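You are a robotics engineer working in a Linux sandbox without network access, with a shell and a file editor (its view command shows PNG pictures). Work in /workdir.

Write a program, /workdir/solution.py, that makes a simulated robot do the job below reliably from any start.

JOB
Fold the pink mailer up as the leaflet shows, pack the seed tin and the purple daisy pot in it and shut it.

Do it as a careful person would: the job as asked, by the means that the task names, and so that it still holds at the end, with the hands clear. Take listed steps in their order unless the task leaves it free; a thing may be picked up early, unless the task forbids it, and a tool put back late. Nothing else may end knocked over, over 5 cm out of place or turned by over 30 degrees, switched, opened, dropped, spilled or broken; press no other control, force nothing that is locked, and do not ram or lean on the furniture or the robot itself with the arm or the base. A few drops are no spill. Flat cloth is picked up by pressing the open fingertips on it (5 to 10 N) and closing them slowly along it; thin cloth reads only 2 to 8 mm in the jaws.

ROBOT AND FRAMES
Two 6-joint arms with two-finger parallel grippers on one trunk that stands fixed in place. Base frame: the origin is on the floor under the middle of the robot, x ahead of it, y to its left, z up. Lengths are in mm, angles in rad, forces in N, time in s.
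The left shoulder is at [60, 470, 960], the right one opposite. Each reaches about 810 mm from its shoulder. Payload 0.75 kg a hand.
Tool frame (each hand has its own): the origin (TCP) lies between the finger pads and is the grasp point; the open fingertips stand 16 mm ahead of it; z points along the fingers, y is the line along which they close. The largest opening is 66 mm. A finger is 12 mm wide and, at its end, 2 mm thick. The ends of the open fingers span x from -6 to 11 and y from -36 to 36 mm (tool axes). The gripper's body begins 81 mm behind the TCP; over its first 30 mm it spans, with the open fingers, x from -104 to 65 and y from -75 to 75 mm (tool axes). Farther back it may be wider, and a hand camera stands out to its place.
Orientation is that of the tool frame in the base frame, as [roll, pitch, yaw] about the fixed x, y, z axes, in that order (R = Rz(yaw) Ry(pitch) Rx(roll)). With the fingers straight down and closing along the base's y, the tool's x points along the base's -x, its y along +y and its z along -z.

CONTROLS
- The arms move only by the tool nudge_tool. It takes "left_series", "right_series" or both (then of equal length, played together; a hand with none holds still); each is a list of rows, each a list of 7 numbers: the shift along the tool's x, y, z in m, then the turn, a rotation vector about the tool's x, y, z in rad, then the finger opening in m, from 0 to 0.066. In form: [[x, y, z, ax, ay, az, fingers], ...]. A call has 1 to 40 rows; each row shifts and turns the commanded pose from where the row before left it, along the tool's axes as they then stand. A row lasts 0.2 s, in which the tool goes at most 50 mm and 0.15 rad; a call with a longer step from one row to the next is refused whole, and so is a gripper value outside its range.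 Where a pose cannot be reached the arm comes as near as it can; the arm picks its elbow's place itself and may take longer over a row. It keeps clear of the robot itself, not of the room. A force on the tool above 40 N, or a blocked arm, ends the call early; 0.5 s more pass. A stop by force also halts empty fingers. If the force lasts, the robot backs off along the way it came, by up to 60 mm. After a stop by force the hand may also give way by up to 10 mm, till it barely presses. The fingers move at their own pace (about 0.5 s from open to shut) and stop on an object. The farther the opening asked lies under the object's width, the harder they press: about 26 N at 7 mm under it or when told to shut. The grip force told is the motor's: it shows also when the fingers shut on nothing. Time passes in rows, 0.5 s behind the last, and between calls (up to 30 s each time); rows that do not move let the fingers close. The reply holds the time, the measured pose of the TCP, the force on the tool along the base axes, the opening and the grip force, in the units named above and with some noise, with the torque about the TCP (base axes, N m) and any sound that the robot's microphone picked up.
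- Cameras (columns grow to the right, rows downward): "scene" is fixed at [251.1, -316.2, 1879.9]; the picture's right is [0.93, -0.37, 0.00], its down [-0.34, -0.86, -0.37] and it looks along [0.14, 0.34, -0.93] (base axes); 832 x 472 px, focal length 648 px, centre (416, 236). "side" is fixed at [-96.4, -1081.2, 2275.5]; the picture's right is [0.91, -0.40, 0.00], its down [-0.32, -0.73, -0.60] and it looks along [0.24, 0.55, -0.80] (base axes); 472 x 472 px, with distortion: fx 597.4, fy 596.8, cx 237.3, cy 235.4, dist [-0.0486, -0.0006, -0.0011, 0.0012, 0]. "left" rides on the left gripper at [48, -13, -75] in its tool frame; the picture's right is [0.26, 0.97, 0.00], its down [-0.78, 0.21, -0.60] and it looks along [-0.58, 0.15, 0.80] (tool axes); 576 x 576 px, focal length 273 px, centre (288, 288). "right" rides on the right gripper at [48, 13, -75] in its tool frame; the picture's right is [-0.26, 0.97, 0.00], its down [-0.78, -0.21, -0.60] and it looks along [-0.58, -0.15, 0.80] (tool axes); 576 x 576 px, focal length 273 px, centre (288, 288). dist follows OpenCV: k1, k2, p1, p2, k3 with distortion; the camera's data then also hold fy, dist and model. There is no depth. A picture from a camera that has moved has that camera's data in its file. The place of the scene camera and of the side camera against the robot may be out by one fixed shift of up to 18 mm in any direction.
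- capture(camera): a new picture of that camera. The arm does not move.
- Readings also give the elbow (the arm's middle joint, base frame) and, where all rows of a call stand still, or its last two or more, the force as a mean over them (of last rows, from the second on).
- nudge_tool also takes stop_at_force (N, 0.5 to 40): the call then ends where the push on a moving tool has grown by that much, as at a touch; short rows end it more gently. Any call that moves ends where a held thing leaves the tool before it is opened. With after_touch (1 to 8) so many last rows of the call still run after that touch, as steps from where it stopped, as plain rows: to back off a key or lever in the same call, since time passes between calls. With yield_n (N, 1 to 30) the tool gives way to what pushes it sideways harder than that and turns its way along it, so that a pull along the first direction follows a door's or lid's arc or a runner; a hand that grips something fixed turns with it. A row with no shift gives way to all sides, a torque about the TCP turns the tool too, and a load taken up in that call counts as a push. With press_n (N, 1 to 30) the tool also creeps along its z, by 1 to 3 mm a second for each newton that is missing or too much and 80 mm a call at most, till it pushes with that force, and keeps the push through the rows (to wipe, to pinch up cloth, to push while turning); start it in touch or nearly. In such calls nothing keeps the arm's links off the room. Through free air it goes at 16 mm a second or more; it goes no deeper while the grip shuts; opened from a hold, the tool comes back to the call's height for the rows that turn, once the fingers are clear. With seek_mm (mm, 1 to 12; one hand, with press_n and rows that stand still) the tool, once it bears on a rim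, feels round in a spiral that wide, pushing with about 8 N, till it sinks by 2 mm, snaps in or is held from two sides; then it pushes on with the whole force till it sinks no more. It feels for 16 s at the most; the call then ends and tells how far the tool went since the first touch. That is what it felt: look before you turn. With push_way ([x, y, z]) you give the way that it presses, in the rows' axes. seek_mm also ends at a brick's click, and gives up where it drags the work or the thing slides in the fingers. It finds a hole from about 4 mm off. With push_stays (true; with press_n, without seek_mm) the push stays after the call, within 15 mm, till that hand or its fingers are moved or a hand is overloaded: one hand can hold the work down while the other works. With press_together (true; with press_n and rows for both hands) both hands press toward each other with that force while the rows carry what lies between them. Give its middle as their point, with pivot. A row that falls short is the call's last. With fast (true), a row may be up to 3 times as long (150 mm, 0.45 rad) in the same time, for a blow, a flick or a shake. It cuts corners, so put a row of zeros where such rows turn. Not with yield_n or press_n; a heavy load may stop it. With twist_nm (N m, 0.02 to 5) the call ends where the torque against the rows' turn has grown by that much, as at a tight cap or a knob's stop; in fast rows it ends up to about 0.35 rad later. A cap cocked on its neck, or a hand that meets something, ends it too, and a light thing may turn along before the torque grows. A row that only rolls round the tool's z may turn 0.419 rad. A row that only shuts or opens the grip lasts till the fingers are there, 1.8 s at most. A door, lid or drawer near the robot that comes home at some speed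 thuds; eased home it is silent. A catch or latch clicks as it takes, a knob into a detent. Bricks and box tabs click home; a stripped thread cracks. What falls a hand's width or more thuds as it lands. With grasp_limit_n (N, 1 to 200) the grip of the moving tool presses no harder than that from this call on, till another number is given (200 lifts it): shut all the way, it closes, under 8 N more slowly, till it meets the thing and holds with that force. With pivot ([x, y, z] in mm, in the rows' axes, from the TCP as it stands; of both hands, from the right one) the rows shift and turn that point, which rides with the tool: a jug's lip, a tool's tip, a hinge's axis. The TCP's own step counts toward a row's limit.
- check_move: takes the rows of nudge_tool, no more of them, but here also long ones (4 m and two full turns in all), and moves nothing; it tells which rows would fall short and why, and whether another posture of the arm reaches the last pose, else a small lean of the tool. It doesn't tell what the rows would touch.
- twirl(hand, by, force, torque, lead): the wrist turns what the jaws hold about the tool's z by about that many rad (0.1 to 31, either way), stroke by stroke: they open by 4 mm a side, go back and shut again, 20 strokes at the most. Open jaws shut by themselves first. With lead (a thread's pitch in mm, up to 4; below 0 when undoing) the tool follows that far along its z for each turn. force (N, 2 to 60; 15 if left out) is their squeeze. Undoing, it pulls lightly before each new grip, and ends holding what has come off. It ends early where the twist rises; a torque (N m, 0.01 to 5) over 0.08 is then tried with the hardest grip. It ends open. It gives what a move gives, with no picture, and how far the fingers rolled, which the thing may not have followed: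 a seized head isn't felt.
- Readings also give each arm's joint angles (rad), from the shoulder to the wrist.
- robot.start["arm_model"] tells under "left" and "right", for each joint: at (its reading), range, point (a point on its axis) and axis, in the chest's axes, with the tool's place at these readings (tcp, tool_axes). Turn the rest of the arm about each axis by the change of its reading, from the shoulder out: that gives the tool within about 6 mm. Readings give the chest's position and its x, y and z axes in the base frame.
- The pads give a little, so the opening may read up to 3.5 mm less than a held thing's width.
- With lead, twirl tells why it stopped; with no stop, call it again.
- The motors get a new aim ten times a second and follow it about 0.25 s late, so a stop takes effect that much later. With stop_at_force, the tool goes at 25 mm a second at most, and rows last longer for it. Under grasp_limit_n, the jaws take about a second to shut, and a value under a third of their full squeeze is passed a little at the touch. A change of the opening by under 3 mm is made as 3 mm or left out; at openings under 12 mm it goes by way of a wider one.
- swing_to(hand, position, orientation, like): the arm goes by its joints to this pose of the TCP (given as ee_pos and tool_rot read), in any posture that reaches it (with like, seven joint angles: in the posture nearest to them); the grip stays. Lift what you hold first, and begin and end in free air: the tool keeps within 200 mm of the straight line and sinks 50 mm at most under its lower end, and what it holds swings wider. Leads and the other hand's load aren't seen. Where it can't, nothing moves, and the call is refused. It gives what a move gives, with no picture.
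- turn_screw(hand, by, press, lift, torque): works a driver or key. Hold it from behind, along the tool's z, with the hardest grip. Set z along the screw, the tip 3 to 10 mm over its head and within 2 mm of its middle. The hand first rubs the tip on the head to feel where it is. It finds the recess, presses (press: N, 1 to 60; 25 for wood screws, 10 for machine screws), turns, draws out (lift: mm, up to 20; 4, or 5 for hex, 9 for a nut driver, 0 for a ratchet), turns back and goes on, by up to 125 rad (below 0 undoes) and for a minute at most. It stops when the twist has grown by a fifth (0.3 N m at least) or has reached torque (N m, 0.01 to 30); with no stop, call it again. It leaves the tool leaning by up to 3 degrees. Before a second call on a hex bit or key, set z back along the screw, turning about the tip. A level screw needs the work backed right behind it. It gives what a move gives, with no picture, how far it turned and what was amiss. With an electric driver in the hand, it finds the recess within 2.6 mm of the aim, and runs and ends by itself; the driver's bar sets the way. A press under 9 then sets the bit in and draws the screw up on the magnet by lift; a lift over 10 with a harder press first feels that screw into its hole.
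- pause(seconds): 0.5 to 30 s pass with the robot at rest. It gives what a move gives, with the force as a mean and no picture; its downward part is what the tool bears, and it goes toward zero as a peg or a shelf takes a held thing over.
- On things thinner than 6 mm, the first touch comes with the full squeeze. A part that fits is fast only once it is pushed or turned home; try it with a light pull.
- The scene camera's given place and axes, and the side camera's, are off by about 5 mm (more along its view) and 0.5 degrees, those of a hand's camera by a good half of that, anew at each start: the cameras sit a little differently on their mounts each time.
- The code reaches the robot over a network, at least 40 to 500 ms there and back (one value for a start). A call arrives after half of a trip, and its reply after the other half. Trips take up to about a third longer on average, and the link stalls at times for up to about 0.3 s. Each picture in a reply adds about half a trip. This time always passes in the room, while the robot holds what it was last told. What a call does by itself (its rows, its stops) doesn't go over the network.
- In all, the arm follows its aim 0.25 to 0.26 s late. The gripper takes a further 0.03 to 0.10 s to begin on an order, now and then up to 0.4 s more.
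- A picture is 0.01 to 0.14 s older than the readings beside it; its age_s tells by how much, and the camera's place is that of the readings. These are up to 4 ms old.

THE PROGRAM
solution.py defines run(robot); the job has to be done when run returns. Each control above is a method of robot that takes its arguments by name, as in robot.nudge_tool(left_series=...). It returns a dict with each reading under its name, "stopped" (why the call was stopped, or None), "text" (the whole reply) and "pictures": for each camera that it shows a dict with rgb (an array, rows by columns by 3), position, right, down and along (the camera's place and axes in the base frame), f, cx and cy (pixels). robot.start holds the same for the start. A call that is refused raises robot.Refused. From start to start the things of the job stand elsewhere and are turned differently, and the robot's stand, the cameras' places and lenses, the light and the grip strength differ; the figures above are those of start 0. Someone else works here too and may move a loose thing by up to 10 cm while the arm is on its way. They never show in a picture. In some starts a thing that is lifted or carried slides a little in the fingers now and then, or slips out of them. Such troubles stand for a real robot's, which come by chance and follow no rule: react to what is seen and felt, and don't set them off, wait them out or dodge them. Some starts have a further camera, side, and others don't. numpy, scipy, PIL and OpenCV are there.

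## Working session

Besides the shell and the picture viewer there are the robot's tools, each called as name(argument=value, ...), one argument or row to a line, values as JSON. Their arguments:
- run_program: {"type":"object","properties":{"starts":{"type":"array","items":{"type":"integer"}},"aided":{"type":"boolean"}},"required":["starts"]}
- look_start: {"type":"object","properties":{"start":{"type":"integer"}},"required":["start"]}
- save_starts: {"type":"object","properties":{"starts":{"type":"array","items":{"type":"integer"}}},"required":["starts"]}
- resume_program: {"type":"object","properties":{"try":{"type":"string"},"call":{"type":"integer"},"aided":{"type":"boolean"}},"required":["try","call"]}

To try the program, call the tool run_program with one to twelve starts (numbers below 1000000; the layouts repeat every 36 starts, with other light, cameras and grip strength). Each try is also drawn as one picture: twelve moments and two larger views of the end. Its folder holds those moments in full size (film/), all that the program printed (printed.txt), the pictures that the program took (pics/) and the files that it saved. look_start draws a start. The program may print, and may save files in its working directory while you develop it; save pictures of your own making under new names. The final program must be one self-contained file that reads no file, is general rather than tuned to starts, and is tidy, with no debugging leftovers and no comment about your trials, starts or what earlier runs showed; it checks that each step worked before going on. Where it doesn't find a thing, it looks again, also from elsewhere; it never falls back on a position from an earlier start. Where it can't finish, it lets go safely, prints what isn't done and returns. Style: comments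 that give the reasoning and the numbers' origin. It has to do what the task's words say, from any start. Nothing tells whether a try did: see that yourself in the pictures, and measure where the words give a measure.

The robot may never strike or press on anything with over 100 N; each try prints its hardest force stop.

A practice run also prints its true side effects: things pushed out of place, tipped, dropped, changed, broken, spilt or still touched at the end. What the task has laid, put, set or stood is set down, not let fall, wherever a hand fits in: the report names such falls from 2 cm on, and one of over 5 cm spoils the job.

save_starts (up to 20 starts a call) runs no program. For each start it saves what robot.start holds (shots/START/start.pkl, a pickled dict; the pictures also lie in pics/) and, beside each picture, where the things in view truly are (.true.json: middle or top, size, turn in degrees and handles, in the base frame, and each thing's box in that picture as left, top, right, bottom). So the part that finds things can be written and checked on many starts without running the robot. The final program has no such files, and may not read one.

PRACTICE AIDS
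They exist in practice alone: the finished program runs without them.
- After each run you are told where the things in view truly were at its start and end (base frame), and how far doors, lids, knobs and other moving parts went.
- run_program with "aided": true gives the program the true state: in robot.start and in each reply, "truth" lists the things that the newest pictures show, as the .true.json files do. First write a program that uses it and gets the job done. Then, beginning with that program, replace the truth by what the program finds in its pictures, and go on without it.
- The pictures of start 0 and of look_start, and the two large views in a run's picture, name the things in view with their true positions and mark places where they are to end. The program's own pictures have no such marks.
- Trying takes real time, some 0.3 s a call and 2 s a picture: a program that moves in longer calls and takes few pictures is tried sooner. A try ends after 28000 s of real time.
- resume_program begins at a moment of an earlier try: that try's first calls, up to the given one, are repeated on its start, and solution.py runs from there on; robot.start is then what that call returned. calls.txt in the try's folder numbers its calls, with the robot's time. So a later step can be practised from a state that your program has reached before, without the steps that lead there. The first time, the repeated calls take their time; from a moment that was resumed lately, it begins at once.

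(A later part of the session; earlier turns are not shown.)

```bash
cd /workdir; sed -n 1,360p src/5_job.py
```

```text
# ---------------------------------------------------------------- the job

PAD = vec(2.5, 0, 0)            # between the finger pads
HEEL = vec(6.5, 0, 16)          # the edge of the fingertips that meets the card when the hand leans
# Where the middle of the mailer's floor is brought. Flat, its lid must stay short of the
# leaflet; later, the hands need room between its front wall and the robot's platform.
FLAT_PLACE, WORK_PLACE = vec(315, 30), vec(383, 30)
TIN, POT = 'seed tin', 'purple daisy pot'
# Diameter and height; then the fingertips' height on it, the hand's dip and heading and the
# place in the box. These keep the hand off the walls and the raised lid, and the wings' way free.
THINGS = {TIN: (50, 18, 7, 79, 0, (-5, -19)), POT: (42, 36, 21, 66, 20, (19, 26))}
SIDE_U = 12.0                   # where along a side wall the fingers work


class Unfinished(Exception):
    """A part of the job failed however often it was tried."""


def viewing(hand, point, azimuth, dip, roll, distance):
    """The hand placed so that its camera sees this point beside the fingers."""
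    sight = pointing(azimuth, dip, roll)
    axes = sight @ turn((0, np.radians(20), 0))
    camera = CAMERA_ON_HAND * (1, SIDE[hand], 1)
    return Goal(point - distance * sight[:, 2] + axes @ (TIP - camera), axes, TIP, OPEN)


def wing_grip(hand, back, lid, wing, skew, at, width=None, down=0.0):
    """The jaws across a lid wing, the fingers pointing at its crease and `skew` degrees toward the back wall."""
    Q, t = panel_poses({'back': back, 'lid': lid, hand + ' wing': wing})[hand + ' wing']
    return Goal(Q @ sided(hand, *at, 0) + t, Q @ sided_axes(hand, -90 - skew, 0, -90), PAD, width, -down * UP)


def wall_jaws(hand, dip, lean=0.08):
    """Tool axes for jaws across the side wall, with the big camera housing away from the
    lid, and which finger is then the inner one."""
    fingers, up = sided(hand, lean, -cos(dip), -sin(dip)), sided(hand, 0, -sin(dip), cos(dip))
    axes = axes_of(fingers, up)
    return (axes, 1) if axes[0, 0] > 0 else (axes_of(fingers, -up), -1)


class Job:
    def __init__(self, robot):
        self.arms = Arms(robot)
        self.eyes = Eyes(robot, self.arms)
        self.angles = self.eyes.angles
        self.arms.obstacles = self.obstacles
        self.move, self.travel, self.settle = self.arms.move, self.arms.travel, self.arms.settle
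        self.holding = dict.fromkeys(SIDE)      # what each hand holds, and its way off it
        self.things = {}                        # where the things stand that are not packed yet
        self.done = set()

    # ------------------------------------------------------------ looking and holding

    def obstacles(self):
        shape = Shape(self.eyes.state())
        card = np.vstack([COARSE[name] @ Q.T + t for name, Q, t in zip(NAMES, shape.turns, shape.shifts)])
        return np.vstack([np.c_[card, np.full(len(card), 6.0)][card[:, 2] > TABLE + 8], [(0, 0, 0, 0)],
                          *[(*place, TABLE + 15, 30) for place in self.things.values()]])

    def on_table(self, place):
        """A place on the table in the mailer's frame."""
        return self.arms.from_base(vec(*place, TABLE), np.eye(3))[0]

    def back_off(self, hand, distance, width=None):
        """Opens the jaws and draws the hand back along its fingers."""
        if width is not None:
            self.move({hand: Goal(width=width, push=(0, 0, 0))}, rest=2)
        p, R = self.arms.aim(hand)
        self.move({hand: Goal(p - distance * R[:, 2], tip=np.zeros(3), push=(0, 0, 0))})

    def release(self, hand):
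        if self.holding[hand]:
            (_, way_off), self.holding[hand] = self.holding[hand], None
            if way_off is None:
                self.back_off(hand, 65, 40)
            else:
                self.move({hand: [Goal(push=(0, 0, 0)), Goal(self.arms.aimed_tip(hand) + way_off)]})

    def stand_by(self, hand, high=False):
        self.release(hand)
        point, dip = (vec(20, 0, 120), 20) if high else (vec(0, 0, 30), 35)
        goal = viewing(hand, point, -90 * SIDE[hand], dip, 0, 360)
        if np.linalg.norm(self.arms.aimed_tip(hand) - goal.point) > 20:
            self.travel(hand, goal)
        self.arms.resync(hand)

    def look(self, *unsure, high=False, moved=4):
        """The free hands stand by, and the mailer is measured. `unsure` names the creases that may have changed much."""
        free = [hand for hand in SIDE if not self.holding[hand]]
        for hand in free:
            self.stand_by(hand, high)
        self.eyes.look(free, unsure, moved)

    def holds(self, hand, what):
        return bool(self.holding[hand]) and self.holding[hand][0] == what

    def press(self, hand, what, point, axes, force, tip=TIP, width=OPEN, above=(0, 0, 30), high=False):
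        """Holds the mailer down with the fingertips, and looks where that has left it."""
        if self.holds(hand, what):
            return
        if any(self.holding.values()):
            self.release(OTHER[hand])
            self.release(hand)
            self.look(high=high, moved=8)
        self.travel(hand, Goal(point + above, axes, tip, width), [Goal(point)])
        self.move({hand: Goal(point + 6 * UP)}, free=True)
        self.settle(hand, within=1.5)
        self.holding[hand] = (what, vec(*above))
        self.move({hand: [Goal(point), Goal(push=-force * UP)]}, step=3)
        self.look(high=high)
        if np.linalg.norm((self.arms.tip(hand) - point)[:2]) > 15:
            raise Trouble('the mailer is not where the hand took hold')

    def hold_side(self, hand):
        """On the flat side wall, clear of the ears' swing. It takes more force, as it acts through a crease."""
        self.press(hand, 'side', sided(hand, -10, 142, 5), sided_axes(hand, -90, 38), 26, HEEL)

    def hold_floor(self, hand, v=25, force=24):
        """Between the standing walls, the hand leaning away from the lid."""
        self.press(hand, 'floor', sided(hand, -8, v, 5), pointing(180, 98), force, above=(-12, 0, 85))

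    def hold_ridge(self, hand):
        self.press(hand, 'ridge', sided(hand, -5, 79.5, 69), wall_jaws(hand, 52, 0.1)[0], 16, width=0,
                   above=sided(hand, 0, 10, 32), high=True)

    def hold_front(self, hand):
        """Pinches the front wall, sets it upright and bears down on it."""
        if self.holds(hand, 'front'):
            return
        if any(self.holding.values()):
            self.release(OTHER[hand])
            self.release(hand)
            self.look('front', moved=8)
        now, upright = (on_panel('front', {'front': a}, -99, 36 * SIDE[hand]) for a in (self.angles['front'], 89))
        axes = sided_axes(hand, -90, 68, 180)
        self.travel(hand, Goal(now - 50 * axes[:, 2], axes, PAD, 50), [Goal(upright)])
        self.move({hand: Goal(now)}, free=True)
        self.holding[hand] = ('front', None)
        self.move({hand: Goal(upright, width=8)}, step=3)
        self.pinch(hand, 'front wall')
        self.move({hand: Goal(push=-16 * UP)})
        self.angles['front'] = 90
        self.look('front', moved=6)

    def pinch(self, hand, what):
        """One layer of card reads about 2 mm in the shut jaws."""
        self.move({hand: Goal(width=0)}, rest=3)
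        if not 0.9 < self.arms.arm[hand].opening < 3.5:
            raise Trouble(f'the {what} is not in the jaws')

    def grip(self, hand, what, goal, then, distance=55):
        """Slides the open jaws over a panel along the fingers, and shuts them."""
        self.travel(hand, Goal(goal.point - distance * goal.axes[:, 2], goal.axes, goal.tip, goal.width), [goal, *then])
        self.move({hand: goal}, free=True)
        self.pinch(hand, what)

    def recover(self):
        """Both hands let go and draw back, and everything is measured anew."""
        for hand, arm in self.arms.arm.items():
            try:
                if self.holding[hand]:
                    self.release(hand)
                elif self.arms.clearance(hand) < 15:
                    self.move({hand: Goal(width=min(OPEN, arm.opening + 14), push=(0, 0, 0))}, rest=2, grasp_limit_n=200)
                    self.back_off(hand, 65)
            except Trouble:
                self.move({hand: Goal(self.arms.aimed_tip(hand) + 40 * UP, push=(0, 0, 0))})
        self.look(*CREASES, moved=100)

    def until(self, what, done, step, *arguments, tries=4):
        """Repeats a step till its result is seen or felt."""
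        lost = False
        for _ in range(tries):
            try:
                if lost:
                    self.recover()
                    lost = False
                if not done():
                    step(*arguments)
                if done():
                    return
            except Trouble as trouble:
                print(f'trying again to {what}: {trouble}')
                lost = True
        raise Unfinished(what)

    # ------------------------------------------------------------ getting ready

    def survey(self):
        """Finds the blank, calibrates both arms and the scene camera on it, and maps the table."""
        eyes, arms = self.eyes, self.arms
        for azimuth in (90, 60, 115):
            for hand, s in SIDE.items():
                self.travel(hand, viewing(hand, self.on_table((400, 30 * s)), -azimuth * s, 50, 0, 500))
                arms.resync(hand)
            if eyes.find_blank():
                break
        else:
            raise Trouble('the mailer is not in sight')
        eyes.sightings.clear()
        for hand, s in SIDE.items():
            away = Goal(arms.aimed_tip(hand), arms.aim(hand)[1], TIP)
            for azimuth, dip, roll in ((90, 48, 0), (50, 62, -90), (15, 70, 180), (75, 45, 180), (100, 55, -90), (70, 62, 0)):
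                try:
                    self.travel(hand, viewing(hand, vec(50, 0, 0), -azimuth * s - eyes.state()[2], dip, roll * s, 330))
                except Trouble:
                    continue
                eyes.sight(hand)
            self.travel(hand, away)
        eyes.finish_survey()
        self.done.add('survey')

    def in_the_way(self, places):
        """Whether things at these places would meet the hands or the blank on its way."""
        blocked = (places[..., 0] < WORK_PLACE[0] + 135) | (places[..., 1] > WORK_PLACE[1] - 165)
        for state in np.linspace(self.eyes.state(), np.r_[FLAT_PLACE, np.zeros(1 + len(CREASES))], 8):
            rim = RIM[::3] @ yawed(np.radians(state[2])).T + vec(*state[:2], 0)
            blocked |= cdist(places.reshape(-1, 2), rim[:, :2]).min(1).reshape(blocked.shape) < 40
        return blocked

    def pick(self, name, then):
        """Takes a thing up with the right hand. `then` gives the goals that follow, for the hand's axes."""
        size, height, low, dip, _, _ = THINGS[name]
        arms, arm = self.arms, self.arms.arm[RIGHT]
        for _ in range(3):
            place, options = self.things.pop(name), []
            for heading in range(-30, 100, 10):
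                axes = pointing(heading - self.eyes.state()[2], dip, 180)
                gap = arms.gap(RIGHT, self.on_table(place) + low * UP, axes)
                options.append((abs(heading - 15) / 10 - min(gap, 15), axes))
            self.things[name] = place
            for _, axes in sorted(options, key=lambda option: option[0]):
                point = self.on_table(place) + low * UP
                try:
                    self.travel(RIGHT, Goal(point + (height + 35) * UP, axes, TIP, OPEN), [Goal(point), *then(point, axes)])
                    break
                except Trouble:
                    continue
            else:
                raise Trouble(f'the {name} is out of reach')
            self.settle(RIGHT)
            self.things[name] = self.eyes.find_thing(name, place, [RIGHT])
            if np.linalg.norm(self.things[name] - place) < 20:
                break
        point = self.on_table(self.things[name]) + low * UP
        self.move({RIGHT: Goal(point + (height - low + 8) * UP)}, free=True)
        self.settle(RIGHT)
        self.move({RIGHT: Goal(point)}, step=8)
        self.move({RIGHT: Goal(width=20)}, rest=5, grasp_limit_n=12)
        self.check_held(name)
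        return then(point, axes)

    def check_held(self, name):
        if not -7 < self.arms.arm[RIGHT].opening - THINGS[name][0] < 3:
            raise Trouble(f'the {name} is not in the jaws')

    def set_down(self, name, point, way_off):
        """Lowers the held thing till it stands, and lets go."""
        self.check_held(name)
        self.settle(RIGHT)
        self.move({RIGHT: Goal(point + 7 * UP)}, step=12)
        self.move({RIGHT: Goal(point - 4 * UP)}, step=3)
        self.check_held(name)
        self.move({RIGHT: Goal(width=self.arms.arm[RIGHT].opening + 8)}, rest=3, grasp_limit_n=200)
        self.move({RIGHT: Goal(point + way_off)}, step=12)

    def park(self, name):
        """Moves a thing to a free spot beyond the right side wall."""
        self.things[name] = self.eyes.find_thing(name, self.things[name], [])
        other = self.things[TIN if name == POT else POT]
        cost = (np.linalg.norm(MAP - (545, -190), axis=2) + 8 * np.maximum(0, 50 - self.eyes.room)
                + 8 * np.maximum(0, 100 - np.linalg.norm(MAP - other, axis=2)) + 1000 * self.in_the_way(MAP))
        spot = MAP[np.unravel_index(cost.argmin(), cost.shape)]
        end = self.on_table(spot) + THINGS[name][2] * UP
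        lift = (48 if np.linalg.norm(self.things[name] - other) + np.linalg.norm(spot - other) < np.linalg.norm(spot - self.things[name]) + 110 else 18) * UP
        home = pointing(15 - self.eyes.state()[2], THINGS[name][3], 180)
        way = self.pick(name, lambda point, axes: [Goal(point + lift), Goal(end + lift, home), Goal(end)])
        self.move({RIGHT: way[:-1]}, free=True)
        self.set_down(name, end, 65 * UP)
        self.things[name] = self.eyes.find_thing(name, spot, [RIGHT])

    def off_place(self, place):
        x, y, heading = self.eyes.state()[:3]
        return np.linalg.norm(vec(x, y) - place) > 11 or abs(heading) > 3.5

    def slide(self, place):
        """Drags the mailer to a place and squares it, by two fingertips that press on its floor."""
        if self.angles['back'] < 20:
            hand, u = LEFT, np.clip(305 - self.arms.origin[0], -5, 45)
            self.press(hand, 'floor', vec(u, 0, 5), sided_axes(hand, -90, 75), 14)
        else:
            hand = RIGHT
            self.hold_floor(hand, 0, 14)
        tip, R = self.arms.aimed_tip(hand), self.arms.aim(hand)[1]
        square, shift = self.arms.axes.T, self.on_table(place)
        end = shift + square @ tip
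        # The card drags on the table with about a third of the press; the arm leads by as much.
        lead = 4.5 * (end - tip) / max(np.linalg.norm(end - tip), 10)
        self.move({hand: [Goal(push=lead - 14 * UP), Goal(end, square @ R), Goal(push=-14 * UP)]}, step=6)
        self.release(hand)
        self.arms.reframe(vec(*place, TABLE), np.eye(3))
        self.look(moved=25)

    # ------------------------------------------------------------ front and back wall

    def prise(self, hand, crease, out, length, angle):
        """Lifts a flap off the table. A fingertip slides along the table into its cut edge and
        presses on it toward the crease; the pad's friction then carries the edge up its arc."""
        depth = min(15, length * sin(max(angle, 0)))
        axes = pointing(np.degrees(np.arctan2(-out[1], -out[0])), 80, -90)

        def edge(a, force):
            along = cos(a) * out + sin(a) * UP
            return Goal(crease + length * along + depth * axes[:, 2], push=-force * along)

        arc = [edge(angle + a, 8 if depth < 8 else 5) for a in (3, 6, 12, 18, 26, 34, 42, 50, 58, 66, 74) if angle + a < 78]
        start = edge(angle, 0).point
        self.travel(hand, Goal(start + 9 * out + 45 * UP, axes, pad_tip(1), OPEN), [Goal(start), *arc])
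        self.move({hand: Goal(start + 9 * out + 6 * UP)}, free=True)
        self.settle(hand)
        if start[2] < 2:
            self.move({hand: [Goal(start + 6 * out), Goal(push=-10 * UP)]}, step=3)
            start[2] = self.arms.tip(hand)[2]
            self.move({hand: [Goal(start + 6 * out, push=-6 * UP), Goal(start, push=-11 * out - 6 * UP)]}, step=3)
        else:
            self.move({hand: [Goal(start + 6 * out), edge(angle, 4)]}, step=3)
        self.move({hand: [*arc, Goal(push=(0, 0, 0)), Goal(arc[-1].point + 47 * out - 8 * UP)]})

    def prise_wing(self):
        """The left lid wing, bent up a little, is the handle by which the back wall is raised."""
        self.press(RIGHT, 'lid', vec(170, -40, 5), pointing(70, 48), 16, HEEL)
        self.prise(LEFT, vec(182, 72, 0), vec(0, 1, 0), 56.5, self.angles['left wing'])
        self.angles['left wing'] = 30
        self.look('left wing')

    def raise_back(self):
        """Lid and back wall go up together. The wing unbends on the way, which keeps the arm in reach."""
        self.press(RIGHT, 'flat floor', vec(-15, -30, 5), pointing(70, 48), 16, HEEL)

        def at(back, wing=None):
            return wing_grip(LEFT, back, np.interp(back, [30, 90], [0, -3]),
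                             np.interp(back, [0, 90], [38, 10]) if wing is None else wing, 15, (178, 110))

        first = at(self.angles['back'], max(self.angles['left wing'], 38 - self.angles['back']))
        first.width = 40
        way = [at(a) for a in [*range(int(self.angles['back']) + 5, 91, 5), 80, 70, 60, 50, 42]]
        self.grip(LEFT, 'lid wing', first, way)
        self.move({LEFT: way})
        self.back_off(LEFT, 55, 34)
        self.release(RIGHT)
        self.angles.update({'back': 40, 'left wing': 24})
        self.look('back', 'left wing')

    def overfold_back(self):
        """A crease springs back to about six tenths of how far it was bent, so the wall has to go
        to some 145 degrees to stay upright. The left hand takes it as far as the platform
        lets it; then a finger of the right hand presses it on down."""
        self.hold_side(RIGHT)
```

```bash
cd /workdir; sed -n 360,700p src/5_job.py
```

```text
        self.hold_side(RIGHT)

        def at(back, down=0):
            return wing_grip(LEFT, back, np.interp(back, [44, 90, 160], [0, -7, -10]),
                             np.interp(back, [44, 90, 130], [25, 10, -3]), 32, (185, 110), down=down)

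        def finger(back, down=0, off=4):
            return Goal(on_panel('back', {'back': back}, 104, -55, -off), pointing(125, 45, -60), TIP, 0, -down * UP)

        now = self.angles['back']
        first = wing_grip(LEFT, now, self.angles['lid'], self.angles['left wing'], 32, (185, 110), 44)
        way = [at(a, np.interp(a, [44, 70, 128], [0, 4, 6])) for a in np.linspace(now, 130, 18)[1:]]
        self.grip(LEFT, 'lid wing', first, [*way, at(150)])
        self.move({LEFT: way})
        self.angles.update({'back': 128, 'lid': -4, 'left wing': -3})
        self.release(RIGHT)
        self.travel(RIGHT, finger(128, off=35), [finger(128), finger(165)])
        self.move({RIGHT: finger(128, 3)}, step=6)
        self.move({LEFT: [at(136, 5), at(143, 3), at(150, 2)], RIGHT: [finger(138, 6), finger(146, 8), finger(154, 10)]}, step=6)
        self.back_off(LEFT, 55, 30)
        self.move({RIGHT: finger(162, 13)}, step=6, rest=2)
        self.move({RIGHT: [finger(a, (a - 100) / 10) for a in range(160, 99, -10)] + [finger(88), Goal(finger(88).point + (22, -25, 15))]})
        self.angles.update({'back': 83, 'lid': 0, 'left wing': 8})
        self.look('back', 'lid', 'left wing', moved=20)

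    def prise_front(self):
        self.hold_side(RIGHT)
        self.prise(LEFT, vec(-54, -62, 0), vec(-1, 0, 0), 64.2, self.angles['front'])
        self.angles['front'] = 25
        self.look('front')

    def overfold_front(self):
        """A finger under the raised edge stands the wall up and presses it on over the floor.
        It works near the holding hand, so that the push does not turn the mailer."""
        self.hold_side(RIGHT)
        now = self.angles['front']
        depth = min(15, 64.2 * sin(now) - 2)

        def at(a, force=0, off=1.4):
            width, axes = np.interp(a, [90, 120, 150], [66, 30, 3]), pointing(0, np.interp(a, [90, 150], [80, 68]), -90)
            if a < 80:
                point = on_panel('front', {'front': a}, -118.2, -62, -off) + depth * axes[:, 2]
            else:
                point = on_panel('front', {'front': a}, -118.2 + depth, -62, -off)
            return Goal(point, axes, pad_tip(1, width), width, force * (vec(cos(a), 0, -sin(a)) if a < 90 else -UP))

        first = at(now, 2)
        self.travel(LEFT, Goal(first.point + (-12, 0, 50), first.axes, first.tip, OPEN), [first, at(150)])
        self.move({LEFT: Goal(first.point + (-12, 0, 0))}, free=True)
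        self.settle(LEFT)
        self.move({LEFT: [first] + [at(a, 4) for a in np.arange(now + 4, 61, 7)]}, step=5)
        self.move({LEFT: [at(a, force) for a, force in ((70, 3), (79, 2)) if a > now] + [at(a, (a - 90) / 9) for a in range(90, 141, 10)]})
        self.move({LEFT: at(156, 12)}, step=5, rest=2)
        self.move({LEFT: [at(a, (a - 90) / 9) for a in range(140, 89, -10)] + [at(79, 0, 8), Goal((-80, -62, 95))]})
        self.angles['front'] = 74
        self.look('front')

    # ------------------------------------------------------------ ears and side walls

    def squeeze(self, hand, flap, along, reach):
        """Folds a flap that is already well bent flat onto its panel, so that it stays at a right
        angle. One finger swings it round while the other waits behind the panel; then the jaws
        shut on both layers. Returns whether they did: two layers read 4 to 7 mm."""
        Q, t = panel_poses({**self.angles, flap: 0})[flap]
        crease, inside, axis = Q @ vec(along, PANELS[flap][1][1], 0) + t, Q[:, 2], Q @ vec(*PANELS[flap][2], 0)
        out = np.cross(inside, axis)
        fingers = -cos(26) * out - sin(26) * np.sign(axis[2]) * axis
        pad = 1 if axes_of(fingers, inside)[2, 0] < 0 else -1
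        axes = axes_of(fingers, pad * inside)

        def at(a, force=0, off=2.4):
            onward = cos(a) * inside - sin(a) * out
            point = crease + reach * (cos(a) * out + sin(a) * inside) - off * onward
            width = (point - crease) @ inside + np.interp(a, [110, 135], [10, 2.5]) if a >= 90 else reach + 11
            return Goal(point, axes, pad_tip(pad, width), width, force * onward)

        now = min(self.angles[flap], 85)
        first = at(now, off=14)
        way = [at(a, force) for a, force in (*zip(np.linspace(now, 90, 4), (0, 1, 1.5, 1.5)), (105, 1.5), (120, 1), (132, 0), (144, 0), (154, 0))]
        self.travel(hand, Goal(first.point - 35 * fingers, axes, first.tip, first.width), way)
        self.move({hand: first}, free=True)
        self.settle(hand)
        self.move({hand: way})
        self.move({hand: Goal(width=0, tip=TIP)}, rest=3)
        caught = 3.2 < self.arms.arm[hand].opening < 12
        self.move({hand: [at(a) for a in (150, 135, 120, 100, 90)] + [at(90, off=25)]})
        self.back_off(hand, 35)
        self.angles[flap] = 96
        if caught:
            self.done.add(flap)

    def fold_ear(self, hand, wall):
        """The shut fingertips sweep the ear inward, close to the floor where the wall gives least."""
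        self.hold_floor(OTHER[hand])
        ear, end = f'{hand} {wall} ear', 1 if wall == 'back' else -1

        def at(a, off=4):
            return Goal(on_panel(ear, {**self.angles, ear: a}, 66 * end, 122 * SIDE[hand], -off),
                        sided_axes(hand, -90 - end * np.interp(a, [0, 110], [30, -5]), 40), TIP, 0)

        now = self.angles[ear]
        if now < 45:
            first, way = at(now, 22), [at(a) for a in (10, 25, 45, 70, 95, 120) if a > now]
            self.travel(hand, Goal(first.point + sided(hand, 0, 25, 15), first.axes, TIP, 0), way)
            self.move({hand: first}, free=True)
            self.settle(hand)
            self.move({hand: way}, step=6)
            self.move({hand: [at(100), at(80), at(60), at(45), at(45, 14)]})
            self.back_off(hand, 40)
            self.angles[ear] = 58
        self.squeeze(hand, ear, 84 * end, 24)
        self.look(ear, wall)

    def lean_lid(self):
        """Bends the lid back a little, out of the way of the hands that fold the side walls,
        and brings the back wall upright again."""
        self.hold_front(RIGHT)

        def at(back, lid, wing, width=None):
            return wing_grip(LEFT, back, lid, wing, 20, (165, 100), width)

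        way = [at(90, a, -14) for a in (-8, -16, -24, -38)] + [at(88, -24, -3), at(88, -12, -3)]
        self.grip(LEFT, 'lid wing', at(self.angles['back'], self.angles['lid'], self.angles['left wing'], 45), way)
        self.move({LEFT: way})
        self.back_off(LEFT, 55, 45)
        self.angles.update({'back': 84, 'lid': -11, 'left wing': 0})
        self.look('back', 'lid', 'left wing', high=True)

    def fold_side(self, hand):
        """Stands the outer wall up and rolls the inner wall over the ears, down into its slots."""
        holder, s = OTHER[hand], SIDE[hand]
        self.hold_front(holder)
        chain = [f'{hand} {part}' for part in ('outer', 'top', 'inner')]

        def under(a):
            """The shut fingers under the flap's end, which they raise to this angle."""
            axes, pad = wall_jaws(hand, 38, 0.2)
            slant, depth = max(a, 60), np.interp(a, [60, 88], [34, 50])
            return Goal(sided(hand, SIDE_U, 83.4 + 135.5 * cos(a) - depth * cos(slant) + 3 * sin(slant),
                              1.4 + 135.5 * sin(a) - depth * sin(slant) - 3 * cos(slant)),
                        axes @ yawed(-s * np.radians(np.interp(a, [24, 88], [102, 80]))), pad_tip(pad, 0), 0)

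        def on_inner(outer, top, inner, along, dip, off=2.0, width=None, roll=0):
            """One finger on the inner wall; the other, once the jaws open, backs the outer wall."""
            axes, pad = wall_jaws(hand, dip)
            point = on_panel(chain[2], dict(zip(chain, (outer, top, inner))), SIDE_U, (155.1 + along) * s, -off)
            width = (85.3 - s * point[1]) / sin(dip) if width is None else width
            return Goal(point, axes @ yawed(-s * np.radians(roll)), pad_tip(pad, width), width)

        over = [on_inner(*x) for x in ((91, 15, 8, 13, 44, 4.5, 0, 70), (91, 35, 8, 13, 56, 4.5, 0, 45),
                                       (91, 55, 8, 13, 68, 3.5, 0, 20), (91, 70, 8, 14, 74, 3, 28), (91, 82, 10, 16, 76, 2.4))]
        down = [on_inner(*x) for x in ((91, 80, 30, 21, 82, 2.4), (91, 80, 50, 30, 88), (90, 84, 62, 42, 90), (90, 86, 68, 54, 90))]
        home = [on_inner(90, top, inner, 54, 90, 1.4) for top, inner in ((84, 78), (76, 91), (68, 105), (64, 115))]
        outer, top, inner = (self.angles[name] for name in chain)
        if top + inner > 40:
            way = [on_inner(a, top, inner + 3, 22, 70, 5, 45) for a in np.linspace(outer, 91, 4)] + over[-1:]
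            self.travel(hand, on_inner(outer, top, inner, 22, 70, 30, 45), way + down + home)
            self.settle(hand)
            self.move({hand: way}, step=8)
        else:
            way = [under(a) for a in (24, 30, 36, 44, 52, 60, 68, 76, 82, 88)]
            self.travel(hand, Goal(sided(hand, SIDE_U, 240, 35), way[0].axes, way[0].tip, 0), way + over + down + home)
            self.move({hand: Goal(sided(hand, SIDE_U, 232, 9))}, free=True)
            self.settle(hand)
            # The holding hand tips the mailer about its far edge, which lifts the flap off the table.
            grip, axes = self.arms.aimed_tip(holder), self.arms.aim(holder)[1]
            edge, tipped = sided(holder, 0, 83.4, 0), turn((s * np.radians(10), 0, 0))
            self.move({holder: Goal(edge + tipped @ (grip - edge), tipped @ axes, push=(0, 0, 0))}, step=6)
            self.move({hand: [Goal(sided(hand, SIDE_U, 203, 9)), way[0]]}, step=8)
            self.move({holder: [Goal(grip, axes), Goal(push=-14 * UP)], hand: way[1:3]}, step=6)
            self.angles.update(zip(chain, (27, 10, 9)))
            self.eyes.look([holder], chain, 6)
            self.move({hand: way[3:]})
            self.move({hand: over}, step=6)
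        self.move({hand: down}, step=6)
        self.move({hand: home}, step=3)
        # Lightly pinched, the inner wall is drawn down to its slots; a press on the ridge clicks it in.
        self.move({hand: Goal(width=0, tip=TIP)}, rest=5, grasp_limit_n=6)
        layered = 7 < self.arms.arm[hand].opening < 12
        self.move({hand: Goal(self.arms.aimed_tip(hand) - 6 * UP)}, step=2)
        self.move({hand: Goal(width=24)}, rest=3, grasp_limit_n=200)
        self.back_off(hand, 80)
        self.angles.update(zip(chain, (90, 82, 98)))
        if layered:
            self.move({hand: Goal(sided(hand, 4, 79.5, 85), None, TIP, 5)}, rest=2)
            self.move({hand: [Goal(sided(hand, 4, 79.5, 69)), Goal(push=-14 * UP)]}, step=3, rest=2)
            self.move({hand: [Goal(push=(0, 0, 0)), Goal(sided(hand, 0, 85, 110))]})
            self.angles.update({f'{hand} front ear': 90, f'{hand} back ear': 90})
        self.look(*chain, 'back')

    def side_stands(self, hand):
        return self.angles[hand + ' outer'] > 82 and self.angles[hand + ' top'] + self.angles[hand + ' inner'] > 165

    # ------------------------------------------------------------ packing and shutting

    def pack(self, name):
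        """The thing is carried round the lid's wing and in over the side wall."""
        _, _, low, dip, heading, place = THINGS[name]
        if any(self.holding.values()):
            for hand in SIDE:
                self.release(hand)
            self.look(moved=8)
        self.things[name] = self.eyes.find_thing(name, self.things[name], [])
        end, axes = vec(*place, CARD + low), pointing(heading, dip, 180)
        way = self.pick(name, lambda point, _: [
            Goal(point + 46 * UP), Goal((point[0], min(point[1], -235), 46 + low)), Goal((-30, -225, 46 + low), axes),
            Goal((-30, -190, 80 + low)), Goal((-30, end[1], 80 + low)), Goal(end + (-8, 0, 76)), Goal(end)])
        self.move({RIGHT: way[:-1]}, free=True)
        self.set_down(name, end, vec(-12, 0, 95))
        del self.things[name]
        self.look()

    def bend_tuck(self):
        self.hold_ridge(RIGHT)

        def at(tuck, lid=-6, width=None):
            Q, t = panel_poses({'back': 90, 'lid': lid, 'tuck': tuck})['tuck']
            return Goal(Q @ vec(262, 57, 0) + t, Q @ pointing(-112, 0, -90), PAD, width)

        now = self.angles['tuck']
        way = [at(a) for a in (*np.arange(now, 130, 15), 138, 120, 105, 90, 75)]
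        self.grip(LEFT, 'tuck flap', at(now, self.angles['lid'] + self.angles['back'] - 90, 50), way, 45)
        self.move({LEFT: way})
        self.back_off(LEFT, 55, 36)
        self.angles.update({'tuck': 68, 'lid': -7})
        self.look('tuck', 'lid', high=True)

    def fold_wing(self, hand):
        """The lid gives way to a push, so the wing is first rolled round in loose jaws."""
        self.hold_ridge(OTHER[hand])
        wing = hand + ' wing'

        def at(a, width=None, back=0):
            Q, t = panel_poses({**self.angles, wing: a})[wing]
            fingers = Q @ sided(hand, -sin(14), -cos(14), 0)
            axes = min((axes_of(fingers, k * Q[:, 2]) for k in (1, -1)), key=lambda R: R[2, 0])
            return Goal(Q @ sided(hand, 172, 92, 0) + t - back * fingers, axes, TIP, width)

        now = self.angles[wing]
        if now < 40:
            way = [at(a) for a in (*np.linspace(now, 106, 9), 93, 80, 66, 53)]
            self.travel(hand, at(now, 40, 60), way)
            self.move({hand: at(now, 40)}, free=True)
            self.move({hand: Goal(width=6)}, rest=2)
            self.move({hand: way})
            self.back_off(hand, 55, 30)
            self.angles[wing] = 45
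        self.squeeze(hand, wing, 155, 33)
        self.look(wing, 'lid', high=True)

    def shut_lid(self, hand=RIGHT):
        """The open jaws straddle the corner of lid and tuck. They hold the tuck bent in so far
        that it passes inside the front wall, which takes 108 degrees, and carry the lid down."""
        self.hold_ridge(OTHER[hand])
        s = SIDE[hand]

        def straddle(lid, tuck, along, dip, gap=0, force=0):
            ahead, across = vec(cos(dip), 0, -sin(dip)), vec(sin(dip), 0, cos(dip))
            axes, pad = axes_of(cos(28) * ahead - vec(0, s * sin(28), 0), across), -1
            if axes[1, 0] * s < 0:
                axes, pad = axes @ yawed(np.pi), 1
            angles = {'back': 90, 'lid': lid, 'tuck': tuck}
            point = on_panel('tuck', angles, 223.7 + along, 24 * s, -3)
            top = np.array([on_panel('lid', angles, u, 0, -2.5) for u in range(225, 170, -2)]) - point
            width = min(OPEN, (top[top @ ahead <= max(0, top[0] @ ahead)] @ across).max() + gap)
            return Goal(point, axes, pad_tip(pad, width), width, -force * vec(cos(lid), 0, sin(lid)))

        now, tuck = self.angles['lid'] + self.angles['back'] - 90, self.angles['tuck']
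        way = [straddle(*x) for x in ((now, tuck, 30, 80, 14), (now + 2, 100, 30, 80, 14), (now + 4, 126, 30, 80, 10))]
        way += [straddle(lid, np.interp(lid, [57, 72], [132, 118]), np.interp(lid, [10, 57, 72], [28, 22, 16]), np.interp(lid, [10, 72], [80, 64]), 0, 1.5)
                for lid in (10, 22, 34, 46, 57, 65, 72) if lid > now + 4]
        last = way[-1]
        press = [Goal(on_panel('lid', {'back': 90, 'lid': lid}, 203, 24 * s, -3), last.axes, pad_tip(-np.sign(last.tip[1]), 52), 52, -force * UP)
                 for lid, force in ((72, 1), (80, 2), (86, 3), (90, 4), (90, 10))]
        self.travel(hand, Goal(way[0].point + 30 * UP, way[0].axes, way[0].tip, way[0].width), way + press)
        self.settle(hand)
        self.move({hand: way}, step=8)
        self.move({hand: press}, step=5, rest=2)
        self.move({hand: [Goal(push=(0, 0, 0)), Goal(press[-1].point + 60 * UP)]})
        self.angles.update({'lid': 90, 'tuck': 89})
        self.release(OTHER[hand])
        self.look('lid', 'tuck')

    # ------------------------------------------------------------ all of it

    def plan(self):
        """Each part of the job in the leaflet's order: its name, the test that it is done, and the step that does it."""
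        angles, done = self.angles, self.done
        yield 'find the mailer', lambda: 'survey' in done, self.survey
        for name in THINGS:
            yield f'find the {name}', lambda: name in self.things, lambda: self.things.update({name: self.eyes.find_thing(name, None, list(SIDE))})
        for name in sorted(THINGS, key=lambda name: -self.things[name][0]):
            yield f'move the {name} aside', lambda: not self.in_the_way(self.things[name]), self.park, name
        yield 'draw the blank into reach', lambda: not self.off_place(FLAT_PLACE), self.slide, FLAT_PLACE
        yield 'prise up a lid wing', lambda: angles['left wing'] > 24, self.prise_wing
        yield 'raise the back wall', lambda: angles['back'] > 30, self.raise_back
        yield 'slide the mailer out', lambda: not self.off_place(WORK_PLACE), self.slide, WORK_PLACE
        yield 'fold the back wall', lambda: angles['back'] > 74, self.overfold_back
        yield 'square the mailer', lambda: not self.off_place(WORK_PLACE), self.slide, WORK_PLACE
        yield 'prise up the front wall', lambda: angles['front'] > 14, self.prise_front
        yield 'fold the front wall', lambda: angles['front'] > 64, self.overfold_front
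        for hand in SIDE:
            for wall in ('back', 'front'):
                ear = f'{hand} {wall} ear'
                yield f'fold the {ear}', lambda: ear in done and angles[ear] > 80, self.fold_ear, hand, wall
        yield 'lean the lid back', lambda: angles['lid'] + angles['back'] < 86 and angles['back'] > 79, self.lean_lid
        for hand in SIDE:
            yield f'fold the {hand} side wall', lambda: self.side_stands(hand), self.fold_side, hand
        for name in THINGS:
            yield f'pack the {name}', lambda: name not in self.things, self.pack, name
        yield 'bend the tuck flap', lambda: angles['tuck'] > 55, self.bend_tuck
        for hand in SIDE:
            yield f'fold the {hand} lid wing', lambda: angles[hand + ' wing'] > 84, self.fold_wing, hand
        yield 'shut the lid', lambda: angles['lid'] + angles['back'] > 172, self.shut_lid


def run(robot):
    job = Job(robot)
    try:
        for part in job.plan():
            job.until(*part)
    except Unfinished as what:
        print(f'Not done: could not {what}, nor do what comes after it.')
        try:
            job.recover()
        except Trouble as trouble:
            print(f'The hands may not be clear: {trouble}')
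    else:
        print('The mailer is folded, packed and shut.')
```

```bash
cd /workdir; cat src/dev.py src/fake.py; ls; ls dev tmp | head -120
```

```text
# ================= development wrapper =================
import pickle, builtins, os, sys, time, traceback, copy
np.set_printoptions(precision=1, suppress=True, linewidth=220)
AIDED_LOOK = True; AIDED_THINGS = True; SAVE = True; RESUME = None; STOP_AFTER = None; CHUNK = 0
_out = open('out.txt', 'w'); _sum = open('sum.txt', 'w')
def log(*a): builtins.print(*a, file=_out, flush=True)
def print(*a): log('#', *a); builtins.print(*a, file=_sum, flush=True)
TN = {'front wall': 'front', 'back wall': 'back', 'lid': 'lid', 'tuck flap': 'tuck'}
for _s in SIDE:
    TN.update({_s + ' outer wall': _s + ' outer', _s + ' wall top': _s + ' top', _s + ' inner wall': _s + ' inner',
               _s + ' front ear': _s + ' front ear', _s + ' back ear': _s + ' back ear', _s + ' lid wing': _s + ' wing'})
def short(k): return ''.join(w[0] for w in k.split()).upper() if ' ' in k else k
class Spy:
    def __init__(s, robot):
        s.robot = robot; s.start = robot.start; s.Refused = robot.Refused; s.n = 0; s.ang = dict.fromkeys(CREASES, 0.0); s.things = {}; s.trace = []; s.pose = None; s.stale = []; s.job = None; s.what = ''; s.note(robot.start)
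    def note(s, r):
        T = r.get('truth')
        if not T: return
        P = {'front wall': (-54, 0), 'back wall': (54, 0), 'left outer wall': (0, 83.4), 'right outer wall': (0, -83.4)}; a = []; b = []; yaw = s.pose[2] if s.pose is not None else 0
        for t in T:
            k = t['name'].replace('pink mailer ', ''); s.things[k] = t
            if k in TN: s.ang[TN[k]] = t['now']
            if k == 'pink mailer': a.append((0, 0)); b.append(t['centre'][:2]); yaw = t['yaw'] + 90
            if k in P: a.append(P[k]); b.append(t['pivot'][:2])
        if a:
            a = np.array(a, float); b = np.array(b); da = a - a.mean(0); db = b - b.mean(0)
            ang = np.arctan2((da[:, 0] * db[:, 1] - da[:, 1] * db[:, 0]).sum(), (da * db).sum()) if len(a) > 2 else np.radians(yaw)
            s.pose = vec(*(b.mean(0) - yawed(ang)[:2, :2] @ a.mean(0)), np.degrees(ang))
        seen = {TN[t['name'][12:]]: t for t in T if t['name'][12:] in TN}; s.stale = [k for k in s.ang if k not in seen]
        for wall, kids in (('back', ('lid', 'left back ear', 'right back ear')), ('front', ('left front ear', 'right front ear')), ('left outer', ('left top',)), ('right outer', ('right top',))):
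            for k in kids:
                if wall in s.stale and k in seen and s.pose is not None:
                    Rb = yawed(np.radians(s.pose[2])); X = Rb.T @ (vec(*seen[k]['pivot']) - vec(*s.pose[:2], 741.4))
                    out = np.cross(vec(0, 0, 1), vec(*PANELS[wall][2], 0)); a = np.degrees(np.arctan2(X[2], (X - vec(*PANELS[wall][1], 0)) @ out))
                    if 'ear' in k:
                        ax = Rb.T @ vec(*seen[k]['axis']); ax = ax * np.sign(ax[2] if abs(ax[2]) > .1 else (ax @ out) * (X - vec(*PANELS[wall][1], 0)) @ out); a = np.degrees(np.arctan2(ax[2], ax @ out))
                    s.ang[wall] = a; s.stale.remove(wall)
    def state(s): return None if s.pose is None else vec(*s.pose, *s.ang.values())
    def __getattr__(s, name):
        def f(**k):
            r = getattr(s.robot, name)(**k); s.n += 1; s.note(r)
            for l in r.get('text', '').split('\n'):
                if any(w in l for w in ('short', 'sound', 'heard', 'left the tool', 'stopped')): print('   >>', s.n, l[:160])
            return r
        return f
    def show(s, tag, hands):
        A = s.job.arms; o = f'{s.n} {tag}'
        for h in hands:
            a = A.arm[h]; o += f" |{h[0]} {np.round(A.tip(h)).astype(int)} e{np.round(A.miss(h)).astype(int)} F{np.round(A.axes.T @ a.force).astype(int)}" + (f' w{a.opening:.1f}' if .5 < a.opening < 65 else '')
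        box = None
        if s.pose is not None:
            box = (vec(*s.pose[:2], 741.4), s.pose[2], s.things.get('pink mailer', {}).get('tilt', 0)); d = A.axes.T @ (box[0] - A.origin); y = box[1] - s.job.eyes.state()[2]
            if max(abs(d[:2]).max(), abs(y) * 1.5, box[2]) > 1.5: o += f' box({d[0]:.0f},{d[1]:.0f},{y:.0f},t{box[2]})'
        ang = s.ang if s.pose is not None else s.job.angles
        if not hasattr(s.job, 'shown'): s.job.shown = dict.fromkeys(CREASES, 0)
        ch = {k: round(v) for k, v in ang.items() if abs(v - s.job.shown[k]) >= 1.5}; s.job.shown.update(ch)
        log(re.sub(r'\[ +', '[', re.sub(' +', ' ', o)), *[f'{short(k)}={v}' for k, v in ch.items()])
        s.trace.append(dict(n=s.n, tag=tag, ang=dict(ang), box=box, frame=(A.axes, A.origin), hands={h: (*A.pose(h), A.arm[h].opening) for h in SIDE}, q={h: A.arm[h].aim for h in SIDE}))
S = None
_play = Arms.play
def play(self, tracks, free=False, rest=0, **k):
    f = sys._getframe(1); names = []
    while f and f.f_code.co_name != 'until': names.append(f.f_code.co_name); f = f.f_back
    tag = '.'.join([n for n in names if n not in ('move', '<lambda>', 'play')][:2][::-1])
    n = len(next(iter(tracks.values())))
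    try:
        if CHUNK and not free and n > CHUNK:
            for i in range(0, n, CHUNK):
                r = _play(self, {h: t[i:i + CHUNK] for h, t in tracks.items()}, free, rest * (i + CHUNK >= n), **k)
                if i + CHUNK < n: S.show(tag + '~', tracks)
            return r
        return _play(self, tracks, free, rest, **k)
    finally:
        if not (tag.endswith('settle') or tag.startswith('stand_by')): S.show(tag, tracks)
Arms.play = play
_shoot = Eyes.shoot
def shoot(self, camera):
    p = _shoot(self, camera); S.shots[camera] = p; return p
Eyes.shoot = shoot
def dump(kind, eyes, views, **more):
    if SAVE:
        pics = {c: dict(f=S.shots[c]['f'], cx=S.shots[c]['cx'], cy=S.shots[c]['cy'], png=cv2.imencode('.png', np.asarray(S.shots[c]['rgb']))[1], axes=v[0], place=v[1], slack=v[2]) for c, v in views.items()}
        pickle.dump(dict(kind=kind, what=S.what, n=S.n, pics=pics, truth=S.state(), stale=S.stale, things={k: S.things[k] for k in THINGS if k in S.things},
                         hands={h: (*a.pose(), a.opening, a.q + a.offset) for h, a in eyes.arms.arm.items()}, **more), open(f'look{S.n:04d}.pkl', 'wb'))
_view = Eyes.view
def view(self, camera):
    v = _view(self, camera); S.views[camera] = (v.axes, v.place, v.slack); return v
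Eyes.view = view
_look = getattr(Eyes, 'look', None)
def look(self, hands, unsure, moved):
    before = self.state(); S.views = {}; t0 = time.process_time()
    try:
        if AIDED_LOOK:
            for c in ['scene', *SIDE]: self.view(c)
            t = S.state()
            if t is not None: self.believe(t)
        else: _look(self, hands, unsure, moved)
    finally:
        dump('look', self, S.views, before=before, after=self.state(), free=hands, unsure=unsure, moved=moved)
        t, e = S.state(), self.state()
        o = f'{S.n} LOOK {e[:3]} ' + ' '.join(f'{short(k)}={self.angles[k]:.0f}' for k in (unsure if len(unsure) < 8 else CREASES))
        if t is not None and not AIDED_LOOK:
            o += f' | err {(e - t)[:3]} ' + ' '.join(f'{short(k)}{d:+.0f}' + '?' * (k in S.stale) for k, d in zip(CREASES, (e - t)[3:]) if abs(d) > 2.5) + f' {time.process_time() - t0:.1f}s'
        log(o)
Eyes.look = look
_thing = getattr(Eyes, 'find_thing', None)
def find_thing(self, name, near, hands, *a):
    S.views = {}; p = None
    try:
        if AIDED_THINGS:
            for c in ['scene', *hands]: self.view(c)
            p = vec(*S.things[name]['centre'][:2]) if S.pose is not None or near is None else near
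        else: p = _thing(self, name, near, hands, *a)
    finally:
        dump('thing', self, S.views, name=name, near=near, after=self.state()); log(S.n, 'THING', name, p, S.things.get(name, {}).get('centre'))
    return p
Eyes.find_thing = find_thing
def run(robot):
    global S
    S = Spy(robot); S.shots = {}; S.views = {}; job = S.job = Job(S); skip = None
    if RESUME:
        d = pickle.load(open('/workdir/runs/' + RESUME + '.pkl', 'rb')); S.n = d['n']; skip = d['what']
        for h in SIDE: job.arms.arm[h].__dict__.update(d['arm'][h])
        job.arms.reframe(*d['frame']); job.angles.update(d['eyes'].pop('angles')); job.eyes.__dict__.update(d['eyes']); job.holding.update(d['holding']); job.things.update(d['things']); job.done.update(d['done'])
        S.ang.update({k: d['ang'][k] for k in S.stale}); S.things = {**d['sthings'], **S.things}
    try:
        for i, part in enumerate(job.plan()):
            if skip:
                if part[0] == skip: skip = None
                continue
            S.what = part[0]; log('--', part[0]); t0 = time.process_time(); job.until(*part)
            t = S.state() if S.state() is not None else job.eyes.state()
            print(f'c{S.n}', part[0], *([np.round(t[:3]).astype(int)] + [f'{short(k)}={a:.0f}' for k, a in zip(CREASES, t[3:]) if abs(a - getattr(job, 'told', {}).get(k, 0)) > 3])); job.told = dict(zip(CREASES, t[3:]))
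            if part[0] == 'find the mailer' and hasattr(job.eyes, 'views'):
                print('   cal', *[np.degrees(a.offset) for a in job.arms.arm.values()], len(job.eyes.sightings), 'err', (job.eyes.state() - t)[:3])
                if SAVE: pickle.dump(dict(table=job.eyes.table, room=job.eyes.room), open('map.pkl', 'wb'))
            pickle.dump(dict(n=S.n, what=part[0], arm={h: a.__dict__ for h, a in job.arms.arm.items()}, frame=(job.arms.origin, job.arms.axes), holding=job.holding, things=job.things, done=job.done, ang=S.ang, sthings=S.things,
                             eyes={k: v for k, v in job.eyes.__dict__.items() if k not in ('robot', 'arms', 'views', 'overview', 'sightings')}), open(f'c{S.n}.pkl', 'wb'))
            if part[0] == STOP_AFTER: break
        else: print('ALL DONE')
    except Unfinished as what:
        print('NOT DONE', what)
    except Exception:
        print('CRASH', traceback.format_exc()[-900:])
    pickle.dump(S.trace, open('trace.pkl', 'wb'))
"""dry run: checks reach and paths only"""
import pickle,sys,os,json,glob
os.makedirs('/workdir/tmp/dry',exist_ok=True); os.chdir('/workdir/tmp/dry'); exec(open('/workdir/solution.py').read())
SAVE=False; RESUME=None; AIDED_LOOK=AIDED_THINGS=True; N=int(sys.argv[1])
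class Fake:
    class Refused(Exception): pass
    def __init__(s,n):
        s.start=pickle.load(open(f'/workdir/shots/{n}/start.pkl','rb')); s.start['truth']=[t for f in glob.glob(f'/workdir/shots/{n}/pics/*.true.json') for t in json.load(open(f))['things'] if 'mailer' not in t['name']]
        s.r=dict(s.start); del s.r['truth']; s.r['text']=''; s.r['stopped']=None; s.n=0; s.rows=0
    def put(s,h,w):
        a=S.job.arms.arm[h]; q=a.aim-a.offset; p,R=forward(h,q); f=sys._getframe(); names=[]
        while f: names.append(f.f_code.co_name); f=f.f_back
        if w<1: w=2. if 'pinch' in names else 5. if 'squeeze' in names else 9. if 'fold_side' in names else w
        if w==20 and ('park' in names or 'pack' in names): w=49. if 'tin' in S.what else 40.
        s.r.update({h+'_ee_pos':p,h+'_tool_rot':Rotation.from_matrix(R).as_euler('xyz'),h+'_joint angles':np.insert(q,2,0),h+'_width':w})
    def swing_to(s,**k): return dict(s.r)
    def nudge_tool(s,**k):
        s.n+=1; s.rows+=max(len(k.get(h+'_series',[])) for h in SIDE)
        for h in SIDE:
            for r in k.get(h+'_series',[]): assert np.linalg.norm(r[:3])<=.05 and np.linalg.norm(r[3:6])<=.15 and 0<=r[6]<=.0660001,r
            if h+'_series' in k: s.put(h,r[6]*1000)
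        return dict(s.r)
    def capture(s,camera): return dict(s.r,pictures=s.start['pictures'])
    def pause(s,**k): return dict(s.r)
Eyes.view=lambda s,c:None; Eyes.sight=lambda s,h:log('sight',h)
def find_blank(s):
    c0,a=pickle.load(open('/workdir/tmp/poses.pkl','rb'))[N]; s.believe(np.r_[c0,np.degrees(a),np.zeros(len(CREASES))]); return True
Eyes.find_blank=find_blank
def finish(s): s.room=np.minimum(MAP[...,1]+260,690-MAP[...,0]).clip(0)
Eyes.finish_survey=finish
_row=Arm.command_for
def row(s,q,*a):
    if abs(q-s.aim).max()>.3: print('JUMP',s.hand,S.n,s.aim,q)
    return _row(s,q,*a)
Arm.command_for=row; Arm.learn=lambda *a:None
V={'__name__':'v'}; exec(open('/workdir/dev/viz.py').read(),V); _play2=Arms.play
def play2(s,tracks,free=False,*a,**k):
    hit={}
    for h in (tracks if len(sys.argv)>2 else ()):
        for q,w,_ in tracks[h][::2]:
            hands={o:(*s.aim(o),s.arm[o].width) for o in SIDE}; hands[h]=(*s.from_base(*forward(h,q)),w)
            for c in V['contacts'](dict(ang=S.job.angles,hands=hands,frame=(s.axes,s.origin)),1):
                n,d=c.rsplit(' ',1)
                if (free and n[0]==h[0] and 'floor' not in n) or '-r.' in n or 'platform' in n or 'table' in n: hit[n]=min(hit.get(n,99),int(d))
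    hit={k:v for k,v in hit.items() if v<8}
    if hit: print('PATH',S.n+1,hit)
    return _play2(s,tracks,free,*a,**k)
Arms.play=play2
f=Fake(N); run(f); builtins.print(N,'dry',f.n,round(f.rows*.2+f.n*.7),[l.strip()[:170] for l in open('sum.txt') if not l.startswith('c') and not l.startswith('PATH')][:4])
__pycache__
dev
pics
runs
shots
solution.py
src
start0
tmp
dev:
a_kin.py
a_model.py
b_arm.py
bot1.py
bot2.py
c_steps.py
card0.py
chk.sh
e1.py
e10.py
e11.py
e12.py
e13.py
e14.py
e15.py
e16.py
e17.py
e18.py
e19.py
e2.py
e20.py
e21.py
e22.py
e23.py
e24.py
e25.py
e26.py
e27.py
e28.py
e29.py
e3.py
e30.py
e31.py
e32.py
e33.py
e34.py
e35.py
e4.py
e5.py
e6.py
e7.py
e8.py
e9.py
end.py
fake.py
kin0.py
last.sh
lib0.py
lib1.py
mk.sh
mont.py
qs.py
srch.py
viz.py
z_dev.py

tmp:
a.png
avg.npy
b.png
ba.py
back.pkl
back1.pkl
back2.pkl
backup.pkl
blank0.png
brk.pkl
cams21.pkl
cap.pkl
carry.pkl
clamp.pkl
col.py
col2.py
curl.pkl
dbg.py
deep.pkl
down.pkl
drag.pkl
dragged.pkl
dry
earsL.pkl
earsR.pkl
entered.pkl
flapsL.pkl
flapsR.pkl
fr.py
fr2.py
free.pkl
front.pkl
front2.pkl
frontpre.pkl
frontup.pkl
g.py
hand.pkl
hold.pkl
hull.py
in.pkl
kc.py
kc2.py
lay.py
leaf0.png
lid.pkl
log.pkl
low.pkl
m.py
nudge.pkl
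other.pkl
out.txt
over.pkl
pack.pkl
park.pkl
pinch.pkl
pk.py
poses.pkl
pre.pkl
press.pkl
pressed.pkl
probe.pkl
r120.pkl
```

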